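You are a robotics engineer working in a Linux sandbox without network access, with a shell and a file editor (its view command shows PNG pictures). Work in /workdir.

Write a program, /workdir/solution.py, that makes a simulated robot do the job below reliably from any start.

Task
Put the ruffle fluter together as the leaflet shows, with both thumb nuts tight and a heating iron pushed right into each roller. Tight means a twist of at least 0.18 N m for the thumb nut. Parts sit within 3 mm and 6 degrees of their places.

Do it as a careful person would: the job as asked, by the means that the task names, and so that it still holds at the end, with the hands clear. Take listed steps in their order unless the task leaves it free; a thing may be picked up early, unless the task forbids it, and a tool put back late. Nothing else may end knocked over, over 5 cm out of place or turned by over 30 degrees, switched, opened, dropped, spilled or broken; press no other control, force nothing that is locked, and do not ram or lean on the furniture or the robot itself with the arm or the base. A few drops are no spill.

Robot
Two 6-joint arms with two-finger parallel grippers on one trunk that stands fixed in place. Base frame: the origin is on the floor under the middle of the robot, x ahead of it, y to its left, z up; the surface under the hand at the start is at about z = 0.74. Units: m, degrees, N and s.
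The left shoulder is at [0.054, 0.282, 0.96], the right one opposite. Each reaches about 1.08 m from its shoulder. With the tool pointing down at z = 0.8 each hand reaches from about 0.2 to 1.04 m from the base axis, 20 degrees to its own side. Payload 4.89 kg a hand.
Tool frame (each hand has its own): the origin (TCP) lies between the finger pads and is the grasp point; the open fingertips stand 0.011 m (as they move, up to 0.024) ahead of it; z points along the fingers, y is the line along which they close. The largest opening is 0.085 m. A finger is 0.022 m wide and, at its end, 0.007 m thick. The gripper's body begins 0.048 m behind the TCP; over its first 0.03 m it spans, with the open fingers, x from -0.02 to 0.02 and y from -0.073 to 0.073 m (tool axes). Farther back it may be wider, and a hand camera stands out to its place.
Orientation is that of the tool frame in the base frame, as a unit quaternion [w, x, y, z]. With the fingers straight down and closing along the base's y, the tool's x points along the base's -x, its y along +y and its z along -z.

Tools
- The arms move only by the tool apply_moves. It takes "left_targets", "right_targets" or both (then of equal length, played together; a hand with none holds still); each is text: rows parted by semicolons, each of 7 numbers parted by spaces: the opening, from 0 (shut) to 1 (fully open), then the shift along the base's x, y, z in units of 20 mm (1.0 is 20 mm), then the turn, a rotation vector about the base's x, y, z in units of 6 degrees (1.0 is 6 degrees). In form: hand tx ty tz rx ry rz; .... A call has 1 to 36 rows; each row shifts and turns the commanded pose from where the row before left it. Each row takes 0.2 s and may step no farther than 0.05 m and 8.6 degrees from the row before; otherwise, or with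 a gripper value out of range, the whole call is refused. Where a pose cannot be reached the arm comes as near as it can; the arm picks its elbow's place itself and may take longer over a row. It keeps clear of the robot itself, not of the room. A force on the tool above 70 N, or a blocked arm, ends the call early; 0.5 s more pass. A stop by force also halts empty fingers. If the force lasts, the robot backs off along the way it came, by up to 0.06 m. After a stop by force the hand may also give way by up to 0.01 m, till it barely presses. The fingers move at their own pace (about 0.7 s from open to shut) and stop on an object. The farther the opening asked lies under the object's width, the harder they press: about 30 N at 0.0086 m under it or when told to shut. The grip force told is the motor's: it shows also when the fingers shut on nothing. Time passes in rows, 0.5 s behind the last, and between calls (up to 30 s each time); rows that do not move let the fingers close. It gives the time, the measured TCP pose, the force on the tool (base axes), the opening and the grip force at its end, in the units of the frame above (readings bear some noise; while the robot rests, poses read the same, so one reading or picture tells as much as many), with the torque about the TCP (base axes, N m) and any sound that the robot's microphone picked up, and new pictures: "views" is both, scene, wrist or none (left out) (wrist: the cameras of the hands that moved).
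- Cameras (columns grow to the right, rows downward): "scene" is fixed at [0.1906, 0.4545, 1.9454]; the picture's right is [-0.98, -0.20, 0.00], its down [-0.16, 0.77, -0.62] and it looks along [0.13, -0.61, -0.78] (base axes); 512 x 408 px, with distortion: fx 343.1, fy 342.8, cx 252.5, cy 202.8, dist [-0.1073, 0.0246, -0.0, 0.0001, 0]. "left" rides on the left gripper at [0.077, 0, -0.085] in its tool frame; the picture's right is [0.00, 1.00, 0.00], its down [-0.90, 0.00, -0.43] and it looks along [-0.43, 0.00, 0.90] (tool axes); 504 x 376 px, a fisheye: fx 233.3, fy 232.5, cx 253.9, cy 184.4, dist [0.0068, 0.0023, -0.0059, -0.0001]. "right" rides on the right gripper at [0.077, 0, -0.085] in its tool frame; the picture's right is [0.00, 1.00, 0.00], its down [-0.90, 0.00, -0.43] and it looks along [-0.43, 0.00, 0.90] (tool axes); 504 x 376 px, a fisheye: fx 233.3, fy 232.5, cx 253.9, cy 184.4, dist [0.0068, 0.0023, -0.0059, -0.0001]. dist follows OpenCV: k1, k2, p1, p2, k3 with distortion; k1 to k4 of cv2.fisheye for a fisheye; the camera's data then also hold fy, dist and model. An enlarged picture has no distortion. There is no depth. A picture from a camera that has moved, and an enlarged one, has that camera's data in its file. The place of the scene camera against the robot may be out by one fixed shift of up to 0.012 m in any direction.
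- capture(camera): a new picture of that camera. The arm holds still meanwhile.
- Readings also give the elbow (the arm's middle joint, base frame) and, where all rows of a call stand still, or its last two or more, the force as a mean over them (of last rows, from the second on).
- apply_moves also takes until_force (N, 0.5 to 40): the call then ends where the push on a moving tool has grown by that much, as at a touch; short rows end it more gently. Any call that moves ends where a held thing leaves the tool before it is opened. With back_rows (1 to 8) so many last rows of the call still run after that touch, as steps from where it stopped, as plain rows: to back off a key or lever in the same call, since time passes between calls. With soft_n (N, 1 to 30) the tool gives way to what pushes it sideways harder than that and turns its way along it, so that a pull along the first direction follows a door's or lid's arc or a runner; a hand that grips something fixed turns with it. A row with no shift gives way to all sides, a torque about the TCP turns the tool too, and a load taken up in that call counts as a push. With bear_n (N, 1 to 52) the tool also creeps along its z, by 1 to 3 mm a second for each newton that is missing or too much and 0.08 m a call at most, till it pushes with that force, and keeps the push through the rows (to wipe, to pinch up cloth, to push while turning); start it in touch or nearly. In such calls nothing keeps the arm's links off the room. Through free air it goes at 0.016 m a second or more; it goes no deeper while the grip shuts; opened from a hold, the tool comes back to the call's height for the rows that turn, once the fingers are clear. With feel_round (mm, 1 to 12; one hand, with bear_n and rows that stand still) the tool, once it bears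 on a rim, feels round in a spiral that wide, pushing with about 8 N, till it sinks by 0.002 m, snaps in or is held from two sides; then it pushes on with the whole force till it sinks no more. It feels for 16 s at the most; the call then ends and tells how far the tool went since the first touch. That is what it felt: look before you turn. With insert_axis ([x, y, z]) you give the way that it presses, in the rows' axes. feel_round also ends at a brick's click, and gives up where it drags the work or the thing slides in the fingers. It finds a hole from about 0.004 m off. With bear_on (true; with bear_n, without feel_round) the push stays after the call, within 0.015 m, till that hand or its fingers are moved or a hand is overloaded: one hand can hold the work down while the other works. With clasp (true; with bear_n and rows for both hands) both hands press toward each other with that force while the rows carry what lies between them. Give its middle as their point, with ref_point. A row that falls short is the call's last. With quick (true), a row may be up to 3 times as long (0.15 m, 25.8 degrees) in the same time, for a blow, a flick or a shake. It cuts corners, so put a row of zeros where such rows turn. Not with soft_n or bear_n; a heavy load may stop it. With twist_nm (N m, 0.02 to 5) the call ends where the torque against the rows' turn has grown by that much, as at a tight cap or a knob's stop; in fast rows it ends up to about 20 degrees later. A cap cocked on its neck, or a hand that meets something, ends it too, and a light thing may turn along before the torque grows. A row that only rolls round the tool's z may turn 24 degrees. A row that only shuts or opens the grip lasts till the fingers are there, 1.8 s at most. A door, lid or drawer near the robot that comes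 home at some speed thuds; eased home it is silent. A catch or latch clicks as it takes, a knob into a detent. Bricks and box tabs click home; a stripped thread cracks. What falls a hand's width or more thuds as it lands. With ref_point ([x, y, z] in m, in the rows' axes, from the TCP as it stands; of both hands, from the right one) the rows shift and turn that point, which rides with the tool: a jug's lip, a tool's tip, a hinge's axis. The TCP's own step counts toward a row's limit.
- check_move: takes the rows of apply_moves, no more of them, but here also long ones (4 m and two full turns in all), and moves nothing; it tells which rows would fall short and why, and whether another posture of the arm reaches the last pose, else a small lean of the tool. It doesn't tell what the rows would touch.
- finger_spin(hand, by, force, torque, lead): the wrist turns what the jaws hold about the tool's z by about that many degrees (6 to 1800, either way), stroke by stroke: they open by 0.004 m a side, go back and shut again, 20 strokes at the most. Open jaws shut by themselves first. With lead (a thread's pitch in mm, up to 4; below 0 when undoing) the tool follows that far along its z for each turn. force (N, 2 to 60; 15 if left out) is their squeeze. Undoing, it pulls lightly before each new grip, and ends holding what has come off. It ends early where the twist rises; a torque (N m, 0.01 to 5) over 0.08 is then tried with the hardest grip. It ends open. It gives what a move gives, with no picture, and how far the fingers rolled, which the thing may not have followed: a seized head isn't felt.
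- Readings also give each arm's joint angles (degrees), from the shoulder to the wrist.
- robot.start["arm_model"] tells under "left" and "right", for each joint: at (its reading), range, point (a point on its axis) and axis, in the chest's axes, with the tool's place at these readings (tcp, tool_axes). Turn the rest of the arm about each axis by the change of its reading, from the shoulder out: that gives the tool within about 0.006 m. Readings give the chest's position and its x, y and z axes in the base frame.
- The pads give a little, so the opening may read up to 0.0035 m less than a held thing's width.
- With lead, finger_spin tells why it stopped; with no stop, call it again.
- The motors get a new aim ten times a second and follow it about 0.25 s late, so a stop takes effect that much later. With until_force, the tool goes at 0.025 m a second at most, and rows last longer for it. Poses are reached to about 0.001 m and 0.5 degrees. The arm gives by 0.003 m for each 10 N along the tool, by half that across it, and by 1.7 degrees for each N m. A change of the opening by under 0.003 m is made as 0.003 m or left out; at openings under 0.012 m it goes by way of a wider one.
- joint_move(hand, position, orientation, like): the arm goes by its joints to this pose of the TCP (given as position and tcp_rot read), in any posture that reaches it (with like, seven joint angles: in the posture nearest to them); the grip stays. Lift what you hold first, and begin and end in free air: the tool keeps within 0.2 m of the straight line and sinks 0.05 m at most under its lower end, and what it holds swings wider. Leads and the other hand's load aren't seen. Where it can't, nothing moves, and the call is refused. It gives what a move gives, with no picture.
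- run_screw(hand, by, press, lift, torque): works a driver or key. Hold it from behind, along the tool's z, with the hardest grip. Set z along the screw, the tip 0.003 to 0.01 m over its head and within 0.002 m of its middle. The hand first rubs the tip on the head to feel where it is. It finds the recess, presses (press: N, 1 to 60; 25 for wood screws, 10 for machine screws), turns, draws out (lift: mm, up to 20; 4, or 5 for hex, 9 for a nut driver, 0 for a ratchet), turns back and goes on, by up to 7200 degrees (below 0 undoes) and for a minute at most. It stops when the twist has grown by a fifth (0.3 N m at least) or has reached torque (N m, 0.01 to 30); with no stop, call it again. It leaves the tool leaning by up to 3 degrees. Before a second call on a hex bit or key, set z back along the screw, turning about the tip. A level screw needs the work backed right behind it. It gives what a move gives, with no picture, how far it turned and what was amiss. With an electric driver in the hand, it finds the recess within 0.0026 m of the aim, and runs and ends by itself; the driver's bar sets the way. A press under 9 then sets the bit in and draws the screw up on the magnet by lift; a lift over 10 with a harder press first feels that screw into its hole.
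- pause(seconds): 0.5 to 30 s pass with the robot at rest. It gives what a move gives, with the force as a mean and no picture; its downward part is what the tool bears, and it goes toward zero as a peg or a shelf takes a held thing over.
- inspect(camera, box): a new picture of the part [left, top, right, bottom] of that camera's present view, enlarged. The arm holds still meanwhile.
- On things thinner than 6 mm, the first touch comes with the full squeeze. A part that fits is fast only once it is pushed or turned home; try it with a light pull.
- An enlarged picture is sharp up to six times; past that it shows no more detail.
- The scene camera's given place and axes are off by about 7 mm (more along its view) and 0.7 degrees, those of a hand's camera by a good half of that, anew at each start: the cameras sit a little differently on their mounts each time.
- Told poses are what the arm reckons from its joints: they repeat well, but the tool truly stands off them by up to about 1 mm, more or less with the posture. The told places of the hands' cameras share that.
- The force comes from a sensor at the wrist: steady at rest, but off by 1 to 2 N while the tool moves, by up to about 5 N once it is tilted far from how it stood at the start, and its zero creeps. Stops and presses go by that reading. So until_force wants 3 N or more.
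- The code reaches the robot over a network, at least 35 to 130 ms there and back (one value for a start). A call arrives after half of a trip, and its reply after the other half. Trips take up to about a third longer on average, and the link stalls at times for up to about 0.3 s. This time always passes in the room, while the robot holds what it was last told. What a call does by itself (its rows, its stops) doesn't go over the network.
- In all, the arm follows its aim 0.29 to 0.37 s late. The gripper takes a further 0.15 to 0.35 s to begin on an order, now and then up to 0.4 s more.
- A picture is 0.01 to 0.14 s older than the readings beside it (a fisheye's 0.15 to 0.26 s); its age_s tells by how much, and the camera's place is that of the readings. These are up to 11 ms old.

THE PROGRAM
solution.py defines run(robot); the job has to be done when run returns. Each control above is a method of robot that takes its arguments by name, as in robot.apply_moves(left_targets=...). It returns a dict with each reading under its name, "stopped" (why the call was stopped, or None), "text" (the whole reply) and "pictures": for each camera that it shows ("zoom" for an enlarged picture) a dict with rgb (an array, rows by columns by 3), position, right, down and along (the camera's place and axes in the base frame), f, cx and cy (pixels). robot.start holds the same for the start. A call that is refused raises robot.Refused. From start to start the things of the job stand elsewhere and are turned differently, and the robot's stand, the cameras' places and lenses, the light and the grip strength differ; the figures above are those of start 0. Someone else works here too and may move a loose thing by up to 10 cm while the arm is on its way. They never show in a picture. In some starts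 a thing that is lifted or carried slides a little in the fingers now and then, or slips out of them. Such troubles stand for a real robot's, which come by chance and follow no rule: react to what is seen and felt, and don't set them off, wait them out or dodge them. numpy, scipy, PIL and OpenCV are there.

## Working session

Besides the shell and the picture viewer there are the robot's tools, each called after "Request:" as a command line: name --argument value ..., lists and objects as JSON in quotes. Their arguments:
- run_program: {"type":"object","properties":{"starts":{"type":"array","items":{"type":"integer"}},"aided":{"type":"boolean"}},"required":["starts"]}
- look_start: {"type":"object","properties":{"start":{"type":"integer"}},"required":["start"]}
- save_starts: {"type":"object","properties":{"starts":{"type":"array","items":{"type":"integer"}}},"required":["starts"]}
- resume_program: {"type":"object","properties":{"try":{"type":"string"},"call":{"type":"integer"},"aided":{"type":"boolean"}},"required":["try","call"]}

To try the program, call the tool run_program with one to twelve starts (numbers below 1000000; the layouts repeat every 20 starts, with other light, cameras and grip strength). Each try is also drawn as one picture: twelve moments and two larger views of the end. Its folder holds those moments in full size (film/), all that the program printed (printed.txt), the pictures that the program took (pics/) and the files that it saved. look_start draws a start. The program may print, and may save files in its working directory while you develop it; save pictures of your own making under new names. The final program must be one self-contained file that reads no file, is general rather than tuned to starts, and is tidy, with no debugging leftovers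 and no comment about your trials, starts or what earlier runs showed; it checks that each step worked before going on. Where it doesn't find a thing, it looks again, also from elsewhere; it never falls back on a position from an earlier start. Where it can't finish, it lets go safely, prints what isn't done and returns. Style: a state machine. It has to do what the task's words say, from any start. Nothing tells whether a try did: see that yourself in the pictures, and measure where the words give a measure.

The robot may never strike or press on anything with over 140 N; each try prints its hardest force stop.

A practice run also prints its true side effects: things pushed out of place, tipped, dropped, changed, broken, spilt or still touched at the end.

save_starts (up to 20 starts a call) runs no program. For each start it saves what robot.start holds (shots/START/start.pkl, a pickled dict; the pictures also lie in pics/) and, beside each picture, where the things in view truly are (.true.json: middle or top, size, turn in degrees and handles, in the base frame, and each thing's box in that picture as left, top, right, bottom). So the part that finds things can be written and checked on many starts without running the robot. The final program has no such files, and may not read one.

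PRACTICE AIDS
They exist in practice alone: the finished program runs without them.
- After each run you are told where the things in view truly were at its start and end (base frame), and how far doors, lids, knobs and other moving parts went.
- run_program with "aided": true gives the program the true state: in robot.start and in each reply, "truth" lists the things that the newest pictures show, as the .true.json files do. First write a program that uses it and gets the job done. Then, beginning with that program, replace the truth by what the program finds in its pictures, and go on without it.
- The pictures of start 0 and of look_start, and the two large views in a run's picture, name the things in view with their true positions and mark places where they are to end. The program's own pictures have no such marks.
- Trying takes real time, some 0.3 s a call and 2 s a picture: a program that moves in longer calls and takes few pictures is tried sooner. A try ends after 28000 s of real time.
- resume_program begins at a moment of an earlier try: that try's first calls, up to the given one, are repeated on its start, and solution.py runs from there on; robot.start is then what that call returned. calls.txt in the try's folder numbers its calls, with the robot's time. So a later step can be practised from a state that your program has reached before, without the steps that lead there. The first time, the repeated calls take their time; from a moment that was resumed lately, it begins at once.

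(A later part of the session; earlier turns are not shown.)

```bash
cd /workdir && cat src/a_geom.py src/b_shape.py src/c_parts.py
```

```text
import enum
import functools
import itertools
from dataclasses import dataclass, field, replace

import cv2
import numpy as np
from scipy.ndimage import distance_transform_edt
from scipy.spatial import ConvexHull
from scipy.spatial.transform import Rotation

MM = 1e-3
X, Y, Z = np.eye(3)


class Trouble(Exception):
    """A step did not go as meant; the job takes stock and tries again."""


# ---------------------------------------------------------------- poses (4 x 4 matrices, metres)

def unit(v):
    v = np.asarray(v, float)
    return v / np.maximum(np.linalg.norm(v, axis=-1, keepdims=True), 1e-12)


def make_pose(axes=np.eye(3), place=(0, 0, 0)):
    pose = np.eye(4)
    pose[:3, :3], pose[:3, 3] = axes, place
    return pose


def shift(x=0.0, y=0.0, z=0.0):
    return make_pose(place=(x, y, z))


def turn(axis, degrees):
    return make_pose(Rotation.from_rotvec(np.radians(degrees) * unit(axis)).as_matrix())


def twist(v):
    """The pose for a shift v[:3] and a rotation vector v[3:]."""
    return make_pose(cv2.Rodrigues(np.array(v[3:6], float))[0], v[:3])


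def untwist(pose):
    return np.r_[pose[:3, 3], Rotation.from_matrix(pose[:3, :3]).as_rotvec()]


def inverse(pose):
    return make_pose(pose[:3, :3].T, -pose[:3, :3].T @ pose[:3, 3])


def carry(pose, points):
    return np.asarray(points) @ pose[:3, :3].T + pose[:3, 3]


def moved(pose, by):
    return shift(*by) @ pose


def swung(pose, centre, axis, degrees):
    return shift(*centre) @ turn(axis, degrees) @ moved(pose, -centre)


def at_height(pose, z):
    return moved(pose, (0, 0, z - pose[2, 3]))


def squared_up(axes):
    u, _, vt = np.linalg.svd(axes)
    return u @ vt


def gap(a, b):
    """Distance (m) and angle (degrees) between two poses."""
    v = untwist(inverse(a) @ b)
    return np.linalg.norm(v[:3]), np.degrees(np.linalg.norm(v[3:]))


def angle_between(a, b):
    return np.degrees(np.arccos(np.clip(unit(a) @ unit(b), -1, 1)))


def heading(v):
    return np.degrees(np.arctan2(v[1], v[0]))


def between(a, b, share):
    """The pose that lies that share of the straight way from a to b."""
    spin = Rotation.from_matrix(b[:3, :3] @ a[:3, :3].T).as_rotvec()
    return make_pose(Rotation.from_rotvec(spin * share).as_matrix() @ a[:3, :3],
                     a[:3, 3] + share * (b[:3, 3] - a[:3, 3]))


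# ---------------------------------------------------------------- shapes

class Shape:
    """A rigid thing: convex solids, which hide and obstruct, and the edges that pictures show.

    It is built from figures in millimetres and answers in metres."""

    def __init__(self, spacing):
        self.spacing = spacing
        self.solids, self.corners, self.ribs, self.rods = [], [], [], []
        self.points, self.tangents, self.lines = [], [], []

    def solid(self, corners):
        corners = np.array(corners, float) * MM
        planes = np.unique(np.round(ConvexHull(corners).equations, 7), axis=0)
        self.solids.append(planes)
        self.corners.append(corners)
        touching = np.abs(corners @ planes[:, :3].T + planes[:, 3]) < 1e-6
        for i, j in itertools.combinations(range(len(corners)), 2):
            if (touching[i] & touching[j]).sum() > 1:
                count = 2 + int(np.linalg.norm(corners[i] - corners[j]) / (5 * MM))
                self.ribs += list(np.linspace(corners[i], corners[j], count))

    def block(self, xs, ys, zs):
        self.solid(list(itertools.product(xs, ys, zs)))

    def edge(self, a, b, line=False):
        """A straight edge, or a thin painted line."""
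        a, b = np.array(a, float), np.array(b, float)
        n = max(1, int(np.linalg.norm(b - a) / self.spacing + 0.37))
        self.points += list((a + np.outer((np.arange(n) + 0.5) / n, b - a)) * MM)
        self.tangents += [unit(b - a)] * n
        self.lines += [line] * n

    def path(self, points, closed=False, line=False):
        points = list(points) + [points[0]] * closed
            self.edge(a, b, line)

    def arc(self, centre, u, v, radius, degrees=360):
        n = max(degrees // 30, int(radius * np.radians(degrees) / self.spacing + 0.37))
        for a in np.radians((np.arange(n) + 0.5) / n * degrees):
            self.points.append((centre + radius * (np.cos(a) * u + np.sin(a) * v)) * MM)
            self.tangents.append(np.cos(a) * v - np.sin(a) * u)
            self.lines.append(False)

    def box(self, xs, ys, zs):
        self.block(xs, ys, zs)
        ring = [(xs[0], ys[0]), (xs[1], ys[0]), (xs[1], ys[1]), (xs[0], ys[1])]
        for z in zs:
            self.path([(*p, z) for p in ring], closed=True)
        for p in ring:
            self.edge((*p, zs[0]), (*p, zs[1]))

    def rod(self, a, b, radius, end_radius=None, rims=(True, True)):
        """A cylinder or cone from a to b."""
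        a, b = np.array(a, float), np.array(b, float)
        radii = radius, end_radius or radius
        u = unit(np.cross(b - a, Y))
        v = np.cross(unit(b - a), u)
        ring = [np.cos(t) * u + np.sin(t) * v for t in np.arange(12) * np.pi / 6]
        self.solid([c + r * d for c, r in zip((a, b), radii) for d in ring])
        share = np.arange(0.5, max(1, int(np.linalg.norm(b - a) / self.spacing + 0.37)))
        share /= len(share)
        self.rods += [np.r_[(a + s * (b - a)) * MM, unit(b - a), np.interp(s, (0, 1), radii) * MM]
                      for s in share]
        for centre, r, shown in zip((a, b), radii, rims):
            if shown:
                self.arc(centre, u, v, r)

    def finish(self):
        faces = np.arange(max(map(len, self.solids)))
        self.solids = np.array([planes[faces % len(planes)] for planes in self.solids])
        self.bounds = np.array([(c.min(0), c.max(0)) for c in self.corners])
        self.ribs = np.unique(np.round(self.ribs, 6), axis=0)
        self.points, self.tangents = np.array(self.points), np.array(self.tangents)
        self.lines, self.rods = np.array(self.lines), np.reshape(self.rods, (-1, 7))
        self.hull = np.vstack(self.corners)
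        self.middle = (self.hull.min(0) + self.hull.max(0)) / 2
        self.size = np.ptp(self.hull, axis=0)
        self.radius = np.linalg.norm(self.hull - self.middle, axis=1).max()
        return self

    def hides(self, points, eye, skin=0.25 * MM):
        """Which points lie behind a solid for an eye at that place."""
        normals, offsets = self.solids[..., :3], self.solids[..., 3] + skin
        outside = np.tensordot(points, normals, (1, 2)) + offsets
        rate = (normals @ eye + offsets) - outside
        rate[np.abs(rate) < 1e-12] = 1e-12
        crossing = -outside / rate
        enter = np.where(rate < 0, crossing, 0).max(2)
        leave = np.where(rate > 0, crossing, 1).min(2)
        return (enter < leave).any(1)

    def distance(self, points, most):
        """A lower bound of the points' least distance from the solids, negative inside."""
        points = points[(np.abs(points - self.middle) < self.size / 2 + most).all(1)]
        near = ((points[:, None] > self.bounds[:, 0] - most) & (points[:, None] < self.bounds[:, 1] + most)).all(2)
        which, solid = np.nonzero(near)
        heights = np.einsum("nfk,nk->nf", self.solids[solid, :, :3], points[which]) + self.solids[solid, :, 3]
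        return heights.max(1).min(initial=most)

    def outline(self, eye):
        """The edge points, their directions and their kind, as an eye at that place sees them."""
        centres, axes, radii = self.rods[:, :3], self.rods[:, 3:6], self.rods[:, 6:]
        side = unit(np.cross(axes, eye - centres)) * radii
        points = np.vstack([self.points, centres + side, centres - side])
        tangents = np.vstack([self.tangents, axes, axes])
        lines = np.r_[self.lines, np.zeros(2 * len(axes), bool)]
        across = np.linalg.norm(np.cross(tangents, unit(points - eye)), axis=1) > 0.3
        seen = across & ~self.hides(points, eye)
        return points[seen], tangents[seen], lines[seen]


def separation(shape, pose, other, other_pose, most):
    """The distance between two shapes, if it is under `most`."""
    into = inverse(other_pose) @ pose
    if np.linalg.norm(carry(into, shape.middle) - other.middle) > shape.radius + other.radius + most:
        return most
    return min(other.distance(carry(into, shape.ribs), most),
               shape.distance(carry(inverse(into), other.ribs), most))


def hidden(points, eye, bodies):
    """Which points lie behind one of the bodies, each a shape and its pose."""
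    covered = np.zeros(len(points), bool)
    for shape, pose in bodies:
        back = inverse(pose)
        local, local_eye = carry(back, points), carry(back, eye)
        off = np.linalg.norm(np.cross(unit(local - local_eye), shape.middle - local_eye), axis=1)
        near = ~covered & (off < shape.radius)
        if near.any():
            covered[near] = shape.hides(local[near], local_eye)
    return covered


# ---------------------------------------------------------------- the fluter and the gripper
# The fluter's axes: x along the rollers towards the crank, y to the rear, z up from the table.

FORK, STUD, STUD_TOP = 58, 19, 131


def frame_shape(spacing):
    shape = Shape(spacing)

    def ring(x0, x1, y0, y1, z):
        return [(x0, y0, z), (x1, y0, z), (x1, y1, z), (x0, y1, z)]

    shape.block((-85, 85), (-70, 46), (0, 11.5))
    shape.path(ring(-84.7, 84.7, -69.6, 45.6, 11.5), closed=True)
    shape.path(ring(-80, 80, -65, 41, 12), closed=True, line=True)
    for side in (-1, 1):
        x = side * FORK
        for y in (-57, 33):
            shape.arc(np.array([side * 73, y, 13.1]), X, Y, 3.7)
        shape.block((x - 6, x + 6), (-25, 25), (12, 33.8))
        shape.path(ring(x - 6, x + 6, -25, 25, 12), closed=True)
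        shape.path(ring(x - 6, x + 6, -12, 12, 33.8), closed=True)
        for rear in (-1, 1):
            foot = ring(x - 5.95, x + 5.95, rear * 12, rear * 25, 33.8)
            neck = ring(x - 5.95, x + 5.95, rear * 12, rear * 25, 104.8)
            head = ring(x - 4.05, x + 4.05, rear * 14, rear * 25, 108.8)
            shape.solid(foot + neck + head)
            shape.path(neck[3:] + neck[:3])
            shape.path(head, closed=True)
            for k in range(4):
                shape.path([foot[k] if k < 2 else (*foot[k][:2], 12), neck[k], head[k]])
        for px, py, foot, tip in ((x, STUD, 108.8, STUD_TOP - 0.2), (x, -STUD, 108.8, 117.8),
                                  (side * 20, -45, 12, 29.9)):
            shape.rod((px, py, foot), (px, py, tip - 1.2), 3, rims=(False, True))
            shape.arc(np.array([px, py, tip]), X, Y, 1.8)
    return shape.finish()


def slider_shape(height, groove_below, groove_above):
    """A block with two flanges at either end, which runs between the posts of a fork."""
    shape = Shape(1.8)
    half, slot, core, end, groove = 9.4, 6.45, 11.55, 15.95, 7.3
    shape.block((-half, half), (-core, core), (groove * groove_below, height - groove * groove_above))
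    for rear in (-1, 1):
        shape.block((-half, half), (rear * groove, rear * core), (0, height))
        for side in (-1, 1):
            shape.block((side * slot, side * half), (rear * core, rear * end), (0, height))
        corners = [(x, rear * y) for x, y in ((-half, end), (-slot, end), (-slot, core),
                                              (slot, core), (slot, end), (half, end))]
        for corner in corners:
            shape.edge((*corner, 0), (*corner, height))
        for z, grooved in ((0, groove_below), (height, groove_above)):
            inner = rear * groove * grooved
            shape.path([(*p, z) for p in [(-half, inner), *corners, (half, inner)]], closed=grooved)
    for z, grooved, inward in ((0, groove_below, Z), (height, groove_above, -Z)):
        for side in (-1, 1) if grooved else ():
            shape.arc(np.array([side * half, 0, z]), Y, inward, groove, 180)
    return shape.finish()


def roller_shape(crank):
    shape = Shape(2.5)
    shape.rod((-47, 0, 0), (47, 0, 0), 14.5)
    shape.rod((-47, 0, 0), (-72, 0, 0), 7, rims=(False, True))
    shape.rod((47, 0, 0), (72, 0, 0), 7, rims=(False, True))
    shape.arc(-72 * X, Y, Z, 4.5)
    if crank:
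        shape.box((72, 76.7), (-8.3, 8.3), (-33, 8.3))
        shape.rod((76.7, 0, -27.6), (99, 0, -27.6), 4.2, 7, rims=(False, False))
        shape.rod((99, 0, -27.6), (107.5, 0, -27.6), 7, rims=(False, True))
        shape.arc(np.array([110.8, 0, -27.6]), Y, Z, 4.3)
    else:
        shape.arc(72 * X, Y, Z, 4.5)
    return shape.finish()


def iron_shape(with_rod):
    """Its origin is at the shoulder of the handle."""
    shape = Shape(2)
    if with_rod:
        shape.rod((0, 0, 0), (98.8, 0, 0), 4, rims=(False, True))
        shape.arc(100.3 * X, Y, Z, 2.5)
    shape.rod((-24.2, 0, 0), (0, 0, 0), 6.8)
    shape.arc(-25.8 * X, Y, Z, 5.1)
    return shape.finish()


def yoke_shape():
    shape = Shape(2.5)
    shape.box((-69.9, 69.9), (-26.9, 26.9), (0, 6.8))
    shape.box((-24.6, 24.6), (-7, 7), (6.8, 26.3))
    for side, rear in itertools.product((-1, 1), repeat=2):
        shape.arc(np.array([side * FORK, rear * STUD, 6.9]), X, Y, 3.7)
    return shape.finish()


def nut_shape():
    shape = Shape(1.5)
    shape.rod((0, 0, 0), (0, 0, 4.8), 7.8)
    shape.rod((0, 0, 5.5), (0, 0, 15.3), 12.7, rims=(True, False))
    shape.arc(16 * Z, X, Y, 12)
    for z in (0, 16):
        shape.arc(z * Z, X, Y, 3.2)
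    return shape.finish()


def feed_shape():
    shape = Shape(2.5)
    shape.box((-35.9, 35.9), (-14.9, 14.9), (0, 47.9))
    for side in (-1, 1):
        shape.box((side * 32.1, side * 35.9), (-14.9, 14.9), (47.9, 53.7))
        for z in (0, 47.9):
            shape.arc(np.array([side * 20, 0, z]), X, Y, 3.6)
    return shape.finish()


def rack_shape():
    shape = Shape(4)
    shape.box((-50, 50), (-85, 115), (0, 7.7))
    for side in (-1, 1):
        rail = side * 25.2, side * 34.9
        shape.box(rail, (-85, 115), (7.7, 29.8))
        for middle, spread, top in ((-60, 17.7, 41), (0, 17.7, 41), (52.3, 7, 35.3), (97.5, 7, 35.3)):
            for y in (middle - spread, middle + spread):
                shape.box(rail, (y - 1.9, y + 1.9), (29.8, top))
    return shape.finish()


FULL_OPENING = 85 * MM
CAMERA = make_pose(np.array([[0, -0.9026, -0.4305], [1, 0, 0], [0, -0.4305, 0.9026]]), (0.077, 0, -0.085))


def tip_reach(opening):
    """How far the fingertips stand ahead of the TCP."""
    return np.interp(opening / MM, (0, 18, 30, 38, 51, 62, 72, 85),
                     (24.0, 24.1, 23.4, 22.6, 20.6, 18.4, 15.6, 10.8)) * MM


@functools.lru_cache(maxsize=None)
def gripper_shape(opening_mm, with_camera=True):
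    shape = Shape(5)
    half, tip = opening_mm / 2, tip_reach(opening_mm * MM) / MM
    driver = np.interp(opening_mm, (0, 42, 85), (57, 63, 64)), np.interp(opening_mm, (0, 42, 85), (-64, -76, -88))

    def link(width, *joints):
        shape.solid([(x, side * y + dy, z + dz) for y, z in joints for x in (-width, width)
                     for dy, dz in ((-6.5, 0), (0, 6.5), (6.5, 0), (0, -6.5))])

    for side in (-1, 1):
        shape.solid([(sx * x, side * y, z) for sx in (-1, 1) for y in (half, half + 7)
                     for x, z in ((8, tip), (11, tip - 3), (11, tip - 38))])
        shape.block((-8, 8), (side * (half + 7), side * (half + 14)), (tip - 45, tip - 6))
        link(19.5, (12.7, -77), (half + 9, tip - 44))
        link(14, (half + 9, tip - 44), (half + 27, tip - 51))
        link(14, (half + 27, tip - 51), driver)
    shape.solid([(x, s * y, z) for x in (-19.5, 19.5) for s in (-1, 1) for y, z in ((21, -48), (44, -82), (60, -100))])
    shape.rod((0, 0, -96), (0, 0, -290), 41)
    shape.block((-56, -29), (-18, 18), (-118, -79))
    if with_camera:
        shape.block((64, 101), (-15, 15), (-119, -87))
    return shape.finish()


@functools.lru_cache(maxsize=None)
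def joint_shape():
    """Room for a joint of the wrist."""
    shape = Shape(5)
    shape.solid([np.roll((0, a * 34, b * 55), k) for a in (-1, 1) for b in (-1, 1) for k in range(3)])
    return shape.finish()
```

```bash
cd /workdir && cat src/cc_kinds.py src/e_arm.py src/g_plan.py
```

```text
# ---------------------------------------------------------------- the parts and their order

@dataclass
class Grip:
    """A way to hold a part: the tool's pose in the part's axes."""
    tool: np.ndarray
    width: float
    cost: float


@dataclass(eq=False)
class Kind:
    name: str
    shape: Shape
    tints: tuple
    ups: tuple = (Z,)             # the part's directions that can point up at rest
    usual: int = 1                # so many of these are likely
    twins: tuple = (np.eye(4),)   # moves that leave the part as it was
    grips: tuple = ()
    untinted: Shape = None        # a piece of it that shows none of its tints

    def resting(self, up):
        """The part with that direction up, standing on the origin."""
        axis = np.cross(up, Z)
        pose = turn(axis if axis.any() else X, angle_between(up, Z)) @ shift(*-self.shape.middle)
        return moved(pose, (0, 0, -carry(pose, self.shape.hull)[:, 2].min()))


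def grips_across(closings, width, centre, depths, cost=0.0):
    """Grips that close along those directions and come from all round. `depths` tell how far the
    fingertips pass the centre, the firmest first."""
    grips = []
    for closing, angle, depth in itertools.product(closings, range(0, 360, 15), depths):
        approach = carry(turn(closing, angle), Z if abs(closing[2]) < 1e-6 else np.cross(X, closing))
        place = np.multiply(centre, MM) + approach * (depth * MM - tip_reach(width * MM))
        grips.append(Grip(make_pose(np.column_stack([np.cross(closing, approach), closing, approach]), place),
                          width * MM, cost + 0.25 * (depths[0] - depth)))
    return grips


def all_round(axis, step=15):
    return [turn(axis, angle) for angle in range(0, 360, step)]


def radial(axis):
    return [carry(spin, Y) for spin in all_round(axis)]


def slider_kind(name, tint, height, below, above):
    middle = (0, 0, height / 2)
    axes = (X, Y, Z) if below == above else (Z,)
    return Kind(name, slider_shape(height, below, above), (tint,),
                ups=(Z, X, Y) if below == above else (Z, -Z, X, Y), usual=1 if below == above else 2,
                twins=(np.eye(4), *(shift(z=height / 2 * MM) @ turn(axis, 180) @ shift(z=-height / 2 * MM)
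                                    for axis in axes)),
                grips=grips_across((X, -X), 18.8, middle, (4.5, 2, 0, -3.5))
                + grips_across((Y, -Y), 31.9, middle, (4.5, 2, 0), cost=1))


END_FOR_END = (np.eye(4), turn(Z, 180))
BARREL_GRIPS = grips_across(radial(X), 29, (0, 0, 0), (9, 6))

FRAME = Kind("frame", frame_shape(3), ("green",))
RACK = Kind("rack", rack_shape(), ("table",))
HALF = slider_kind("half bearing", "copper", 16, False, True)
DOUBLE = slider_kind("double bearing", "grey", 30, True, True)
BUFFER = slider_kind("rubber buffer", "red", 14, False, False)
CRANK = Kind("crank roller", roller_shape(True), ("brass",), grips=BARREL_GRIPS)
PLAIN = Kind("plain roller", roller_shape(False), ("brass",), grips=BARREL_GRIPS,
             twins=[flip @ spin for flip in END_FOR_END for spin in all_round(X)])
YOKE = Kind("yoke", yoke_shape(), ("green", "brass"), twins=END_FOR_END,
            grips=grips_across((Y, -Y), 14, (0, 0, 16.5), (5.5, 3.5)))
NUT = Kind("thumb nut", nut_shape(), ("brass",), ups=(Z, -Z, X), twins=all_round(Z),
           grips=grips_across(radial(Z), 25.4, (0, 0, 10), (5, 3)))
FEED = Kind("feed block", feed_shape(), ("brown", "grey", "brass"), ups=(Z, Y, X, -Z), twins=END_FOR_END,
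            grips=grips_across((X, -X), 71.8, (0, 0, 27), (0, -4, -8))
            + grips_across((Y, -Y), 29.8, (0, 0, 27), (0, -4, -8), cost=1))
# An iron is best held so that the camera looks along it from behind the handle.
IRON = Kind("heating iron", iron_shape(True), ("grey",), twins=all_round(X), untinted=iron_shape(False),
            grips=[replace(grip, cost=grip.cost + (angle_between(grip.tool[:3, 0], -X) > 90) * 8
                           + abs(angle_between(grip.tool[:3, 2], X) - 60) / 3)
                   for grip in grips_across(radial(X), 13.6, (-15, 0, 0), (7, 4, 1.5))])


@dataclass(eq=False)
class Step:
    """A part and its place in the fluter's axes."""
    name: str
    kind: Kind
    place: np.ndarray
    lead_in: float            # how far before its place the part is lined up
    may_slide: float = 0.0    # how far before its place it may be let go
    way_in: np.ndarray = field(default_factory=lambda: -Z)
    screwed: bool = False
    cost: float = 0.0         # what a move to this place leaves to be done

    def before(self, distance):
        return moved(self.place, -distance * self.way_in)

    def short_by(self, pose):
        """How far a part at that pose has yet to go."""
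        return (self.place - pose)[:3, 3] @ self.way_in

    def is_under_way(self, pose):
        """Whether a part at that pose is in its place or on the way into it."""
        distance, angle = gap(self.before(np.clip(self.short_by(pose), 0, self.lead_in - 5 * MM)), pose)
        return distance < 2.5 * MM and angle < 9

    def variants(self):
        return [replace(self, place=self.place @ twin) for twin in self.kind.twins]


def leaflet_steps():
    def at(x, y, z):
        return shift(x * MM, y * MM, z * MM)

    def pair(name, kind, y, z, lead_in, may_slide=0, spin=np.eye(4)):
        return [Step(f"{side} {name}", kind, at(x, y, z) @ spin, lead_in * MM, may_slide * MM, screwed=kind is NUT)
                for side, x in (("left", -FORK), ("right", FORK))]

    return [
        *pair("lower half bearing", HALF, 0, 34, 102, 34),
        Step("crank roller", CRANK, at(0, 0, 49.8), 25 * MM),
        *pair("double bearing", DOUBLE, 0, 50, 86, 14),
        Step("plain roller", PLAIN, at(0, 0, 79.8), 25 * MM),
        *pair("upper half bearing", HALF, 0, 96, 56, 18, turn(X, 180)),
        *pair("rubber buffer", BUFFER, 0, 96, 40, 6),
        Step("yoke", YOKE, at(0, 0, 110), 27 * MM),
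        *pair("thumb nut", NUT, STUD, 117, 32),
        Step("feed block", FEED, at(0, -45, 12), 26 * MM),
        Step("lower heating iron", IRON, at(-72, 0, 49.8), 107 * MM, way_in=X),
        Step("upper heating iron", IRON, at(-72, 0, 79.8), 107 * MM, way_in=X),
    ]


# ---------------------------------------------------------------- arms

DOWN = np.diag([-1.0, 1.0, -1.0])


def tool_axes(yaw, lean):
    """Fingers down, turned by yaw (degrees) and then leant by the rotation vector `lean`."""
    return Rotation.from_rotvec(lean).as_matrix() @ turn(Z, yaw)[:3, :3] @ DOWN


class Arm:
    """One arm with its gripper and camera."""

    LONGEST, SHORTEST, OFFSET, WRIST, HAND = 0.812, 0.2, 0.134, 0.1, 0.242

    def __init__(self, robot, side):
        self.robot, self.side = robot, side
        self.sign = 1 if side == "left" else -1
        self.base = np.add(robot.start["chest position"], robot.start["arm_model"][side]["point"][0])
        self.home = make_pose(DOWN, (0.42, self.sign * 0.58, 1.1))
        self.lens = robot.start["pictures"][side]
        self.sight = Sight()
        self.told_camera = CAMERA
        self.asked = FULL_OPENING
        self.still = False
        self.read(robot.start)

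    def read(self, reply):
        w, x, y, z = reply[self.side + "_tcp_rot"]
        self.pose = make_pose(Rotation.from_quat([x, y, z, w]).as_matrix(), reply[self.side + "_position"])
        self.force = np.array(reply[self.side + "_force"])
        self.torque = np.array(reply[self.side + "_ft_torque"])
        self.opening = reply[self.side + "_grip_width"]
        return reply

    def linkage(self, pose):
        """The middles of the two inner wrist joints, and the roll and bend (degrees), at a tool pose."""
        outer = pose[:3, 3] - self.HAND * pose[:3, 2]
        pan = np.radians(self.bearing(outer))
        across = np.array([-np.sin(pan), np.cos(pan), 0])
        forward = unit(np.cross(pose[:3, 2], across))
        middle = outer - self.WRIST * forward
        roll = np.degrees(np.arctan2(pose[:3, 1] @ forward, -pose[:3, 0] @ forward))
        return middle, middle + self.sign * self.OFFSET * across, roll, angle_between(pose[:3, 2], across) - 90

    def slack(self, pose):
        """How far (m) the pose lies inside the arm's range; negative if outside."""
        _, inner, roll, bend = self.linkage(pose)
        span = np.linalg.norm(inner - self.base)
        return min(self.LONGEST - span, span - self.SHORTEST, (170 - abs(roll)) * 2 * MM, (65 - abs(bend)) * 2 * MM)

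    def bodies(self, pose, opening):
        """The gripper and the wrist at a tool pose."""
        return [(gripper_shape(round(min(opening, FULL_OPENING) / MM)), pose),
                *((joint_shape(), shift(*joint)) for joint in self.linkage(pose)[:2])]

    def bearing(self, place):
        """The direction (degrees) in which the arm stretches to that place."""
        out = (np.asarray(place) - self.base)[:2]
        return heading(out) + self.sign * np.degrees(np.arcsin(min(1, self.OFFSET / np.linalg.norm(out))))

    def yaw_and_lean(self, pose):
        lean = unit(np.cross(-Z, pose[:3, 2])) * np.radians(angle_between(-Z, pose[:3, 2]))
        yaw = heading(-Rotation.from_rotvec(-lean).apply(pose[:3, 0]))
        roll = self.linkage(pose)[2]
        near = self.bearing(pose[:3, 3] - self.HAND * pose[:3, 2]) - roll
        return near + (yaw - near + 180) % 360 - 180, lean

    def way(self, start, end, step):
        """Poses from start to end on a straight line, turning so that the wrist stays in its range."""
        (yaw0, lean0), (yaw1, lean1) = self.yaw_and_lean(start), self.yaw_and_lean(end)
        degrees = abs(yaw1 - yaw0) + np.degrees(np.linalg.norm(lean1 - lean0))
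        n = int(max(gap(start, end)[0] / step, degrees / 8)) + 1
        return [make_pose(tool_axes(yaw0 + s * (yaw1 - yaw0), lean0 + s * (lean1 - lean0)),
                          start[:3, 3] + s * (end[:3, 3] - start[:3, 3])) for s in np.arange(1, n + 1) / n]

    def play(self, poses, **options):
        """Runs through the poses. Gives the reason if the robot stopped on the way."""
        rows, last = [], self.pose
        for pose in poses:
            spin = Rotation.from_matrix(pose[:3, :3] @ last[:3, :3].T).as_rotvec(degrees=True)
            row = (self.asked / FULL_OPENING, *(pose[:3, 3] - last[:3, 3]) / 0.02, *spin / 6)
            rows.append(" ".join(f"{v:.5f}" for v in row))
            last = pose
        self.still = False
        for first in range(0, len(rows), 36):
            targets = {self.side + "_targets": ";".join(rows[first:first + 36])}
            stopped = self.read(self.robot.apply_moves(**targets, **options))["stopped"]
            if stopped:
                return stopped
        return None

    def move(self, *waypoints, step=0.04, **options):
        poses, last = [], self.pose
        for waypoint in waypoints:
            poses += self.way(last, waypoint, step)
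            last = waypoint
        return self.play(poses, **options)

    def go(self, *waypoints, step=0.04):
        """A move through free air."""
        stopped = self.move(*waypoints, step=step)
        if not stopped and gap(self.pose, waypoints[-1])[0] > 5 * MM:
            stopped = self.move(waypoints[-1], step=step)
        if stopped:
            raise Trouble(f"the {self.side} hand was stopped: {stopped}")
        if gap(self.pose, waypoints[-1])[0] > 8 * MM:
            raise Trouble(f"the {self.side} hand fell short of its aim")

    def feel(self, pose, force):
        """A slow move that ends at a touch. Gives the reason if it ended early."""
        return self.move(pose, step=5 * MM, until_force=force)

    def trim(self, pose, within=0.4 * MM):
        """Goes to a pose close by and takes out the small error that the joints' friction leaves."""
        for _ in range(4):
            distance, angle = gap(self.pose, pose)
            if distance < within and angle < 0.3:
                return
            self.go(pose, step=0.01)

    def set_opening(self, opening):
        self.asked = float(np.clip(opening, 0, FULL_OPENING))
        self.play([self.pose] * 3)

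    def rest(self):
        if not self.still:
            self.read(self.robot.pause(seconds=0.6))
            self.still = True

    def camera(self, pose):
        return pose @ self.told_camera @ self.sight.mount

    def look(self, point, radius):
        """An enlarged picture of the ball of that radius round the point."""
        self.rest()
        local = carry(inverse(self.camera(self.pose)), point)
        off_axis = np.radians(angle_between(Z, local))
        centre = (self.lens["cx"], self.lens["cy"]) + self.lens["f"] * off_axis * unit(local[:2])
        half = max(42, self.lens["f"] * np.arctan(radius / np.linalg.norm(local)))
        size = np.array(self.lens["rgb"].shape[1::-1])
        centre = np.clip(centre, 40, size - 40)
        box = np.r_[np.maximum(centre - half, 0), np.minimum(centre + half, size)]
        reply = self.robot.inspect(camera=self.side, box=[int(round(v)) for v in box])
        view = View(reply["pictures"]["zoom"], self.sight)
        self.told_camera = make_pose(CAMERA[:3, :3], carry(inverse(self.pose), view.told[:3, 3]))
        view.gripper = gripper_shape(round(self.opening / MM), False), self.pose
        return view

    def viewpoint(self, point, distance, slant, azimuth=0):
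        """The tool pose from which the camera sees the point from that distance, clear of the fingers,
        on a ray that leaves the vertical by `slant`, towards `azimuth` off the arm's own bearing."""
        facing = turn(Z, self.bearing(point) + azimuth)
        axes = (facing @ turn(Y, 9.5 - slant))[:3, :3] @ DOWN
        return make_pose(axes, point - distance * carry(facing @ turn(Y, -slant), -Z) - axes @ CAMERA[:3, 3])


# ---------------------------------------------------------------- planning a move

HOVER = 35 * MM      # how far before a part the hand stops to look at it
LET_GO = 7 * MM      # how much the fingers open to let go


@dataclass
class Plan:
    arm: Arm
    thing: Thing
    grip: Grip
    opening: float      # of the fingers on their way to the part
    goal: Step
    stand_off: float    # how far before its place the part is let go
    cost: float


def tightness(room, slack):
    """The cost of little room round the hand and of little slack in the arm's reach."""
    if room < 2 * MM or slack < 4 * MM:
        return np.inf
    return 0.12 * max(0, 9 - room / MM) ** 2 + 0.08 * max(0, 40 - slack / MM)


class Planner:
    """Chooses a hand and a grip with which a part can be both taken and put in its place."""

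    def __init__(self, hands):
        self.arms, self.scene = hands.arms, hands.scene

    def taking(self, arm, thing, grip):
        """The cost of taking the thing by that grip, and the opening with which to come."""
        tool = thing.pose @ grip.tool
        way_in = [tool @ shift(z=-back) for back in (0, HOVER / 2, HOVER)]
        way_out = [moved(tool, up * Z) for up in (0, 0.02, 0.045, 0.09)]
        slack = min(arm.slack(pose) for pose in way_in + way_out)
        if np.isinf(tightness(1, slack)):
            return np.inf, 0
        room = self.scene.clearance([body for pose in way_out for body in arm.bodies(pose, grip.width)], 9 * MM, thing)
        options = []
        for spare in (12 * MM, 7 * MM):
            bodies = [body for pose in way_in for body in arm.bodies(pose, grip.width + spare)]
            own = separation(*bodies[0], *thing.body, 4 * MM) > 2.5 * MM
            options.append((tightness(own * self.scene.clearance(bodies, room, thing), slack) + (spare < 0.01) * 1.5,
                            grip.width + spare))
        return min(options)

    def putting(self, arm, thing, grip, goal):
        """The cost of putting the thing in that place by that grip, and the stand-off at which to let go."""
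        frame = self.scene.frame.pose
        tool, back = frame @ goal.place @ grip.tool, -frame[:3, :3] @ goal.way_in
        slack = min(arm.slack(pose) for pose in (tool, moved(tool, back * goal.lead_in + 0.05 * Z)))
        if goal.screwed:
            slack = min(slack, (100 - abs(arm.linkage(tool)[2])) * MM)
        offsets = [*np.arange(goal.lead_in, goal.may_slide + 2 * MM, -0.015), *np.arange(goal.may_slide, -MM / 2, -2 * MM)]
        options, room = [(np.inf, 0)], 9 * MM
        for offset in offsets:
            if np.isinf(tightness(room, slack)):
                break
            pose = moved(tool, back * offset)
            bodies = [arm.bodies(pose, grip.width)[0], *arm.bodies(pose, grip.width + LET_GO)]
            room = self.scene.clearance(bodies, room, thing)
            if offset < goal.may_slide + MM / 2:
                options.append((tightness(room, slack) + 0.2 * offset / MM, offset))
        return min(options)

    def plan(self, thing, goals):
        """The cheapest way to bring the thing to one of the goals, or None."""
        grips = thing.kind.grips
        tools = np.array([grip.tool for grip in grips])
        taken = thing.pose @ tools
        put = self.scene.frame.pose @ np.array([goal.place for goal in goals])[:, None] @ tools
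        tilt_taken, tilt_put = (np.degrees(np.arccos(np.clip(-poses[..., 2, 2], -1, 1))) for poses in (taken, put))
        least = ((tilt_taken / 25) ** 2 + (tilt_put / 25) ** 2 + [grip.cost for grip in grips]
                 + np.array([[goal.cost] for goal in goals]))
        least[(np.maximum(tilt_taken, tilt_put) > 62) | (tilt_put > [[3 if goal.screwed else 90] for goal in goals])] = np.inf
        takings, puttings, chosen = {}, {}, None
        for g, k in zip(*np.unravel_index(np.argsort(least, axis=None), least.shape)):
            if least[g, k] >= (chosen.cost - 0.3 if chosen else np.inf):
                break
            for arm in self.arms:
                if (arm, k) not in takings:
                    takings[arm, k] = self.taking(arm, thing, grips[k])
                cost, opening = takings[arm, k]
                cost += least[g, k]
                if cost < (chosen.cost if chosen else np.inf):
                    key = arm, grips[k].width, *np.round(put[g, k].ravel() / MM).astype(int)
                    if key not in puttings:
                        puttings[key] = self.putting(arm, thing, grips[k], goals[g])
                    extra, stand_off = puttings[key]
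                    if cost + extra < (chosen.cost if chosen else np.inf):
                        chosen = Plan(arm, thing, grips[k], opening, goals[g], stand_off, cost + extra)
        return chosen

    def places_for(self, step, thing):
        """The ways in which the thing may go into the step's place. The crank may hang askew at first."""
        now = inverse(self.scene.frame.pose) @ thing.pose
        begun = [variant for variant in step.variants() if variant.is_under_way(now)]
        if step.kind is CRANK:
            return [replace(step, place=step.place @ turn(X, roll), cost=abs(roll)) for roll in range(-180, 180, 15)]
        return [replace(variant, cost=-20) for variant in begun[:1]] or step.variants()

    def rests_for(self, kind, spot, step=None):
        """Ways to lay a part on a spot; cheapest are those that leave it the right way up for the step."""
        wanted = [(step.place @ twin)[2, :3] for twin in kind.twins] if step else kind.ups[:kind.usual]
        spins = all_round(X) if kind in (PLAIN, IRON) else [np.eye(4)]
        to_frame = inverse(self.scene.frame.pose)
        return [Step("free spot", kind, to_frame @ lying_on(kind, up, self.scene.level, spot, yaw) @ spin, 30 * MM,
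                     cost=min(angle_between(up, good) for good in wanted) / 3)
                for up in kind.ups for yaw in range(0, 360, 45) for spin in spins]

    def set_aside(self, thing, step=None):
        for spot in itertools.islice(self.scene.free_spots(thing), 3):
            plan = self.plan(thing, self.rests_for(thing.kind, spot, step))
            if plan:
                return plan
        return None

    def next_move(self, step):
        """The next move towards the step: the step itself, or what makes way for it."""
        def cheapest(plans):
            return min(filter(None, plans), key=lambda plan: plan.cost, default=None)

        scene = self.scene
        parts = [thing for thing in scene.loose if thing.kind is step.kind]
        others = [thing for thing in scene.loose if thing.kind is not step.kind]
        if not parts:
            raise Trouble(f"no {step.kind.name} is to be seen")
        placed = Thing(step.kind, scene.frame.pose @ step.place)
        neighbours = (other for other in others for part in parts if other.distance(part, 0.05) < 0.04)
        plan = (cheapest(self.set_aside(other) for other in others if other.distance(placed, 0.03) < 0.015)
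                or cheapest(self.plan(part, self.places_for(step, part)) for part in parts)
                or cheapest(self.set_aside(part, step) for part in parts)
                or cheapest(self.set_aside(other) for other in neighbours))
        if not plan:
            raise Trouble(f"the {step.kind.name} cannot be taken where it lies")
        return plan
```

```bash
cd /workdir && cat src/d_view.py
```

```text
# ---------------------------------------------------------------- pictures

# Colours as (log red / green, log green / blue), counted from the colour of the table.
TINTS = {
    "table": ((0, 0), (0.04, 0.09), (-0.02, -0.07)),
    "copper": ((0.22, 0.15), (0.4, 0.3), (0.55, 0.48)),
    "red": ((0.45, -0.12), (0.65, -0.14)),
    "brass": ((-0.1, 0.2), (-0.04, 0.35), (0.02, 0.55), (0.12, 0.8)),
    "green": ((-0.3, -0.2), (-0.42, -0.22)),
    "grey": ((-0.21, -0.31), (-0.12, -0.22)),
    "brown": ((0.01, -0.19), (0.11, -0.1)),
}


@functools.lru_cache(maxsize=None)
def tint_chart():
    """The number of the nearest tint for each colour, in steps of 0.01 from -1.28 on."""
    colours = np.stack(np.meshgrid(*[np.arange(-128, 128) / 100] * 2, indexing="ij"), -1)
    return np.argmin([np.linalg.norm(colours[:, :, None] - samples, axis=3).min(2)
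                      for samples in TINTS.values()], axis=0).astype(np.uint8)


def disc(radius):
    return cv2.getStructuringElement(cv2.MORPH_ELLIPSE, (2 * int(round(radius)) + 1,) * 2)


@dataclass
class Sight:
    """What has been learnt of a camera: how it sits on its mount, and how it shows the table."""
    mount: np.ndarray = field(default_factory=lambda: np.eye(4))
    table_colour: np.ndarray = None

    def learn_colour(self, views):
        colours = np.vstack([v.colours[::6, ::6].reshape(-1, 2) for v in views])
        warm = colours[:, 1] > np.percentile(colours[:, 1], (3, 80)).mean()
        self.table_colour = np.median(colours[warm], axis=0)


class View:
    """An enlarged picture and its camera."""

    def __init__(self, picture, sight):
        axes = squared_up(np.array([picture[k] for k in ("right", "down", "along")], float).T)
        self.told, self.sight = make_pose(axes, picture["position"]), sight
        self.f, self.centre = picture["f"], np.array([picture["cx"], picture["cy"]])
        self.rgb = np.asarray(picture["rgb"], np.float32)
        self.size = np.array(self.rgb.shape[1::-1])
        self.tone = cv2.GaussianBlur(np.log(self.rgb + 25), (0, 0), 0.7)
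        self.gripper, self.hiders = None, []
        self._responses = {}

    @property
    def pose(self):
        return self.told @ self.sight.mount

    @property
    def eye(self):
        return self.pose[:3, 3]

    def pixels(self, in_camera):
        return self.centre + self.f * in_camera[..., :2] / np.maximum(in_camera[..., 2:], 1e-3)

    def project(self, points):
        return self.pixels(carry(inverse(self.pose), points))

    def on_level(self, pixels, z):
        """Where the rays through these pixels meet the level z."""
        flat = (np.asarray(pixels, float) - self.centre) / self.f
        rays = np.concatenate([flat, np.ones_like(flat[..., :1])], -1) @ self.pose[:3, :3].T
        return self.eye + rays * (z - self.eye[2]) / np.minimum(rays[..., 2:], -1e-3)

    def scale(self, point):
        """Pixels for each metre at that point."""
        return self.f / max(carry(inverse(self.pose), point)[2], 0.01)

    def inside(self, pixels, margin=3):
        return ((pixels >= margin) & (pixels < self.size - 1 - margin)).all(-1)

    def sample(self, image, pixels):
        grid = np.asarray(pixels, np.float32).reshape(len(pixels), -1, 2)
        values = cv2.remap(image, grid, None, cv2.INTER_LINEAR, borderMode=cv2.BORDER_REPLICATE)
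        return values.reshape(*np.shape(pixels)[:-1], -1)

    def edges(self, shape, pose, margin=3):
        """The shape's edge points that this picture shows: (points, pixels, normals, lines)."""
        points, tangents, lines = shape.outline(carry(inverse(pose), self.eye))
        world = carry(pose, points)
        pixels = self.project(world)
        along = unit(self.project(carry(pose, points + 0.1 * MM * tangents)) - pixels)
        keep = self.inside(pixels, margin)
        keep[keep] = ~hidden(world[keep], self.eye, self.hiders)
        return points[keep], pixels[keep], (along[:, ::-1] * (1, -1))[keep], lines[keep]

    def contours(self):
        """How clearly an edge runs through each pixel (0 to 1), and the direction across it."""
        gx, gy = (cv2.Sobel(self.tone, cv2.CV_32F, *d, scale=1 / 8) for d in ((1, 0), (0, 1)))
        xx, yy, xy = (cv2.GaussianBlur((a * b).sum(2), (0, 0), 0.8) for a, b in ((gx, gx), (gy, gy), (gx, gy)))
        strength = np.sqrt(np.hypot(xx - yy, 2 * xy))
        return np.clip((strength - 1.5 * np.median(strength)) / 0.035, 0, 1), np.arctan2(2 * xy, xx - yy) / 2

    def responses(self, spread):
        """For each of eight directions, how clearly an edge of that direction runs near each pixel."""
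        if spread not in self._responses:
            clear, direction = self.contours
            maps = [255 * clear * np.cos(direction - k * np.pi / 8) ** 12 for k in range(8)]
            self._responses[spread] = np.array([cv2.dilate(m.astype(np.uint8), disc(spread)) for m in maps])
        return self._responses[spread]

    @property
    def colours(self):
        return -np.diff(np.log(cv2.GaussianBlur(self.rgb, (0, 0), 1) + 8), axis=2)

    def tints(self):
        cells = np.clip((self.colours - self.sight.table_colour) * 100 + 128.5, 0, 255).astype(int)
        return tint_chart()[cells[..., 0], cells[..., 1]]

    def showing(self, *tints):
        return np.array([name in tints for name in TINTS], np.uint8)[self.tints]

    def silhouette(self, bodies, grown=0):
        mask = np.zeros(self.size[::-1], np.uint8)
        for shape, pose in bodies:
            for corners in shape.corners:
                local = carry(inverse(self.pose) @ pose, corners)
                if local[:, 2].min() > 0.01:
                    cv2.fillConvexPoly(mask, cv2.convexHull(np.round(self.pixels(local)).astype(np.int32)), 1)
        return cv2.dilate(mask, disc(grown))

    def bare(self, level):
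        """Where the picture shows bare table."""
        mm = MM * self.scale(self.on_level(self.size / 2, level))
        return cv2.morphologyEx(self.showing("table"), cv2.MORPH_OPEN, disc(5 * mm))

    def patches(self, tints, level, longest, known):
        """The patches of those tints, other than the known bodies, laid on a level: (middle, heading,
        length, width). A patch that is too long is cut up along its edges."""
        mm = MM * self.scale(self.on_level(self.size / 2, level))
        mask = cv2.morphologyEx(self.showing(*tints) & ~self.silhouette(known, mm), cv2.MORPH_OPEN, disc(0.7 * mm))
        mask = cv2.morphologyEx(mask, cv2.MORPH_CLOSE, disc(3 * mm))
        for _ in range(2):
            too_long = np.zeros_like(mask)
            for contour in cv2.findContours(mask, cv2.RETR_EXTERNAL, cv2.CHAIN_APPROX_SIMPLE)[0]:
                outline = self.on_level(contour[:, 0], level)[:, :2].astype(np.float32)
                middle, sides, angle = cv2.minAreaRect(outline)
                if max(sides) > longest:
                    cv2.drawContours(too_long, [contour], 0, 1, -1)
                else:
                    yield np.array([*middle, level]), angle + 90 * (sides[1] > sides[0]), max(sides), min(sides)
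            mask = cv2.morphologyEx(too_long & mask & (self.contours[0] < 0.5), cv2.MORPH_OPEN, disc(0.7 * mm))

    def stands_out(self, kind, pose):
        """How much more of a part's silhouette shows its tints than of the band round it."""
        def share(mask):
            return coloured[mask].sum() / max(mask.sum(), 1)

        mm = MM * self.scale(carry(pose, kind.shape.middle))
        coloured, unhidden = self.showing(*kind.tints), self.silhouette(self.hiders) == 0
        inner = self.silhouette([(kind.shape, pose)])
        band = cv2.dilate(inner, disc(5 * mm)) > cv2.dilate(inner, disc(1.5 * mm))
        untinted = self.silhouette([(kind.untinted, pose)] if kind.untinted else [])
        return share(inner > untinted) - share(band & unhidden) - share(untinted > 0)


def direction_bins(normals):
    return np.round(np.arctan2(normals[:, 1], normals[:, 0]) / (np.pi / 8)).astype(int) % 8


@dataclass
class Matches:
    """Edge points of a shape and the lines in a picture on which they were found."""
    view: View
    points: np.ndarray
    normals: np.ndarray
    offsets: np.ndarray
    weights: np.ndarray

    def errors(self, pose, camera):
        pixels = self.view.pixels(carry(inverse(camera) @ pose, self.points))
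        return (pixels * self.normals).sum(1) - self.offsets


def match_edges(view, shape, pose, reach):
    """Looks across each edge, up to `reach` pixels either way, for the best step in colour."""
    points, pixels, normals, lines = view.edges(shape, pose)
    if not len(points):
        return Matches(view, points, normals, np.zeros(0), np.zeros(0))
    steps = np.arange(-np.ceil(reach) - 3, np.ceil(reach) + 3.1, 0.5)
    along = normals[:, ::-1] * (1, -1)
    grid = (pixels[:, None, None] + steps[:, None, None] * normals[:, None, None]
            + np.array([-2, -1, 0, 1, 2])[:, None] * along[:, None, None])
    profile = view.sample(view.tone, grid).mean(2)
    step = np.linalg.norm(profile[:, 5:-3] - profile[:, 3:-5], axis=2)
    yellow = profile[..., 0] - profile[..., 2]
    ridge = np.maximum(yellow[:, 4:-4] - (yellow[:, :-8] + yellow[:, 8:]) / 2, 0) / 2
    strength, steps = np.where(lines[:, None], ridge, step), steps[4:-4]
    before, here, after = strength[:, :-2], strength[:, 1:-1], strength[:, 2:]
    merit = np.sqrt(np.minimum(here, 0.12)) * np.exp(-0.5 * (steps[1:-1] / (0.7 * reach)) ** 2)
    merit = np.where((here >= before) & (here > after), merit, 0)
    rows, best = np.arange(len(points)), merit.argmax(1)
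    before, here, after = before[rows, best], here[rows, best], after[rows, best]
    found = steps[1:-1][best] + 0.25 * (before - after) / np.minimum(before - 2 * here + after, -1e-6)
    weights = np.clip((here - 0.008) / 0.03, 0, 1) * (merit[rows, best] > 0)
    found = np.where(weights > 0, found, 0)
    return Matches(view, points, normals, (pixels * normals).sum(1) + found, weights)


def robust_step(errors_of, values, weights, scale, pull):
    """One Gauss-Newton step on the weighted errors; `pull` holds each value near zero."""
    errors = errors_of(values)
    jacobian = np.array([(errors_of(values + d) - errors) / 1e-6 for d in np.eye(len(values)) * 1e-6]).T
    change = np.zeros(len(values))
    for _ in range(4):
        w = weights / (1 + ((errors + jacobian @ change) / scale) ** 2) ** 2
        normal = jacobian.T @ (jacobian * w[:, None]) + np.diag(pull ** 2)
        change = -np.linalg.solve(normal, jacobian.T @ (w * errors) + pull ** 2 * values)
    return values + change


@dataclass
class Fit:
    pose: np.ndarray
    share: float    # of the shape's visible edges, the share that the pictures bear out
    merit: float    # the edge points borne out, less those that are not


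def judge(views, shape, pose):
    good = count = 0
    for view in views:
        tolerance = max(1.2, 0.3 * MM * view.scale(carry(pose, shape.middle)))
        m = match_edges(view, shape, pose, tolerance + 0.8)
        columns, rows = np.round(view.project(carry(pose, m.points))).astype(int).T
        askew = view.contours[1][rows, columns] - np.arctan2(m.normals[:, 1], m.normals[:, 0])
        good += m.weights @ ((np.abs(m.errors(pose, view.pose)) < tolerance) & (np.abs(np.sin(askew)) < 0.42))
        count += len(m.weights)
    return Fit(pose, float(good / max(count, 25)), float(2 * good - count))


def best(fits):
    return max(fits, key=lambda fit: fit.merit)


def refine(views, shape, start, leeway, reach, axes=np.eye(3)):
    """Fits the pose to the pictures. `leeway` tells how far it may shift along the axes (mm) and
    turn about them (degrees); edges are sought up to `reach` from where the start puts them."""
    leeway = np.r_[np.multiply(leeway[:3], MM), np.radians(leeway[3:])]
    free = np.eye(6)[leeway > 0]
    pivot = make_pose(axes, carry(start, shape.middle))
    rest = inverse(pivot) @ start
    values = np.zeros(len(free))

    def place(trial):
        return pivot @ twist(trial @ free) @ rest

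    for share in (1, 1, 0.6, 0.35, 0.2, 0.1, 0.1):
        reaches = [max(2.0, share * reach * v.scale(pivot[:3, 3])) for v in views]
        found = [match_edges(v, shape, place(values), r) for v, r in zip(views, reaches)]

        def errors_of(trial):
            return np.concatenate([m.errors(place(trial), m.view.pose) for m in found])

        scale = np.concatenate([np.full(len(m.weights), 0.45 * r) for m, r in zip(found, reaches)])
        weights = np.concatenate([m.weights for m in found])
        values = robust_step(errors_of, values, weights, scale, 2 / (free @ leeway))
    return place(values)


def sweep(view, shape, pose, radius, spread=1):
    """Slides the shape's outline over the picture. Gives its scores and the shifts in pixels."""
    _, pixels, normals, lines = view.edges(shape, pose, margin=-radius)
    stride = 2 * spread
    offsets = np.arange(-(radius // stride), radius // stride + 1) * stride
    shifts = np.stack(np.meshgrid(offsets, offsets), -1).reshape(-1, 2)
    every = max(1, len(pixels) // 160)
    pixels, bins = np.round(pixels[::every]).astype(int), direction_bins(normals[::every])
    if len(pixels) < 12:
        return np.zeros(len(shifts)), shifts
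    width, height = view.size
    columns = np.clip(pixels[:, :1] + offsets, 0, width - 1)
    rows = np.clip(pixels[:, 1:] + offsets, 0, height - 1) + bins[:, None] * height
    scores = view.responses(spread).ravel().take(rows[:, :, None] * width + columns[:, None, :])
    return scores.mean(0).ravel() / 255, shifts


def best_fit(views, shape, starts, leeway, slide=0.0, rough=1.5 * MM, axes=np.eye(3), tries=3):
    """The best fit that grows from one of the starts. Each may first be slid level by up to
    `slide`; one of them should then be right to about `rough`."""
    ranked = []
    for start in starts:
        score = 0
        for k, view in enumerate(views):
            middle = carry(start, shape.middle)
            scale = view.scale(middle)
            spread = int(np.clip(round(rough * scale / 1.5), 1, 8))
            scores, shifts = sweep(view, shape, start, int(slide * scale) * (k == 0), spread)
            score += scores.max()
            if k == 0 and slide:
                start = moved(start, view.on_level(view.project(middle) + shifts[scores.argmax()], middle[2]) - middle)
        ranked.append((score, start))
    ranked.sort(key=lambda item: -item[0])
    return best(judge(views, shape, refine(views, shape, start, leeway, 1.5 * rough, axes))
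                for _, start in ranked[:tries])


def shaken(views, shape, fit, leeway):
    """Tries starts all round a fit, as long as that gives a better one."""
    step = np.degrees(3 * MM / shape.radius)
    for _ in range(3):
        middle, across = carry(fit.pose, shape.middle), np.cross(Z, fit.pose[:3, 0]) + 1e-6
        starts = [moved(swung(swung(fit.pose, middle, across, pitch * step), middle, Z, yaw * step), up * 4 * MM * Z)
                  for yaw in range(-2, 3) for pitch in range(-2, 3) for up in (-1, 0, 1)]
        last, fit = fit, best([fit, best_fit(views, shape, starts, leeway, 6 * MM, tries=4)])
        if fit.merit < last.merit + 10:
            break
    return fit


def calibrate(views, frame):
    """Learns from pictures of the frame how their camera sits. Gives the frame's pose."""
    shape, sight = FRAME.shape, views[0].sight
    fits = [best_fit([v], shape, [frame], (3, 3, 4, 1, 1, 1), slide=12 * MM, rough=2.5 * MM) for v in views]
    found = [match_edges(v, shape, fit.pose, 2) for v, fit in zip(views, fits) if fit.share > 0.45]
    if len(found) < 3:
        raise Trouble("the frame does not show clearly enough to measure it")

    def frame_at(values):
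        return frame @ twist((*values[6:9], 0, 0, values[9]))

    def errors_of(values):
        return np.concatenate([m.errors(frame_at(values), m.view.told @ twist(values[:6])) for m in found])

    values, weights = np.zeros(10), np.concatenate([m.weights for m in found])
    leeway = np.repeat((0.5 * MM, 0.001, 5 * MM, 0.02), (3, 3, 3, 1))
    for scale in (60, 20, 6, 3, 3):
        values = robust_step(errors_of, values, weights, scale, 2 / leeway)
    sight.mount = twist(values[:6])
    return frame_at(values)
```

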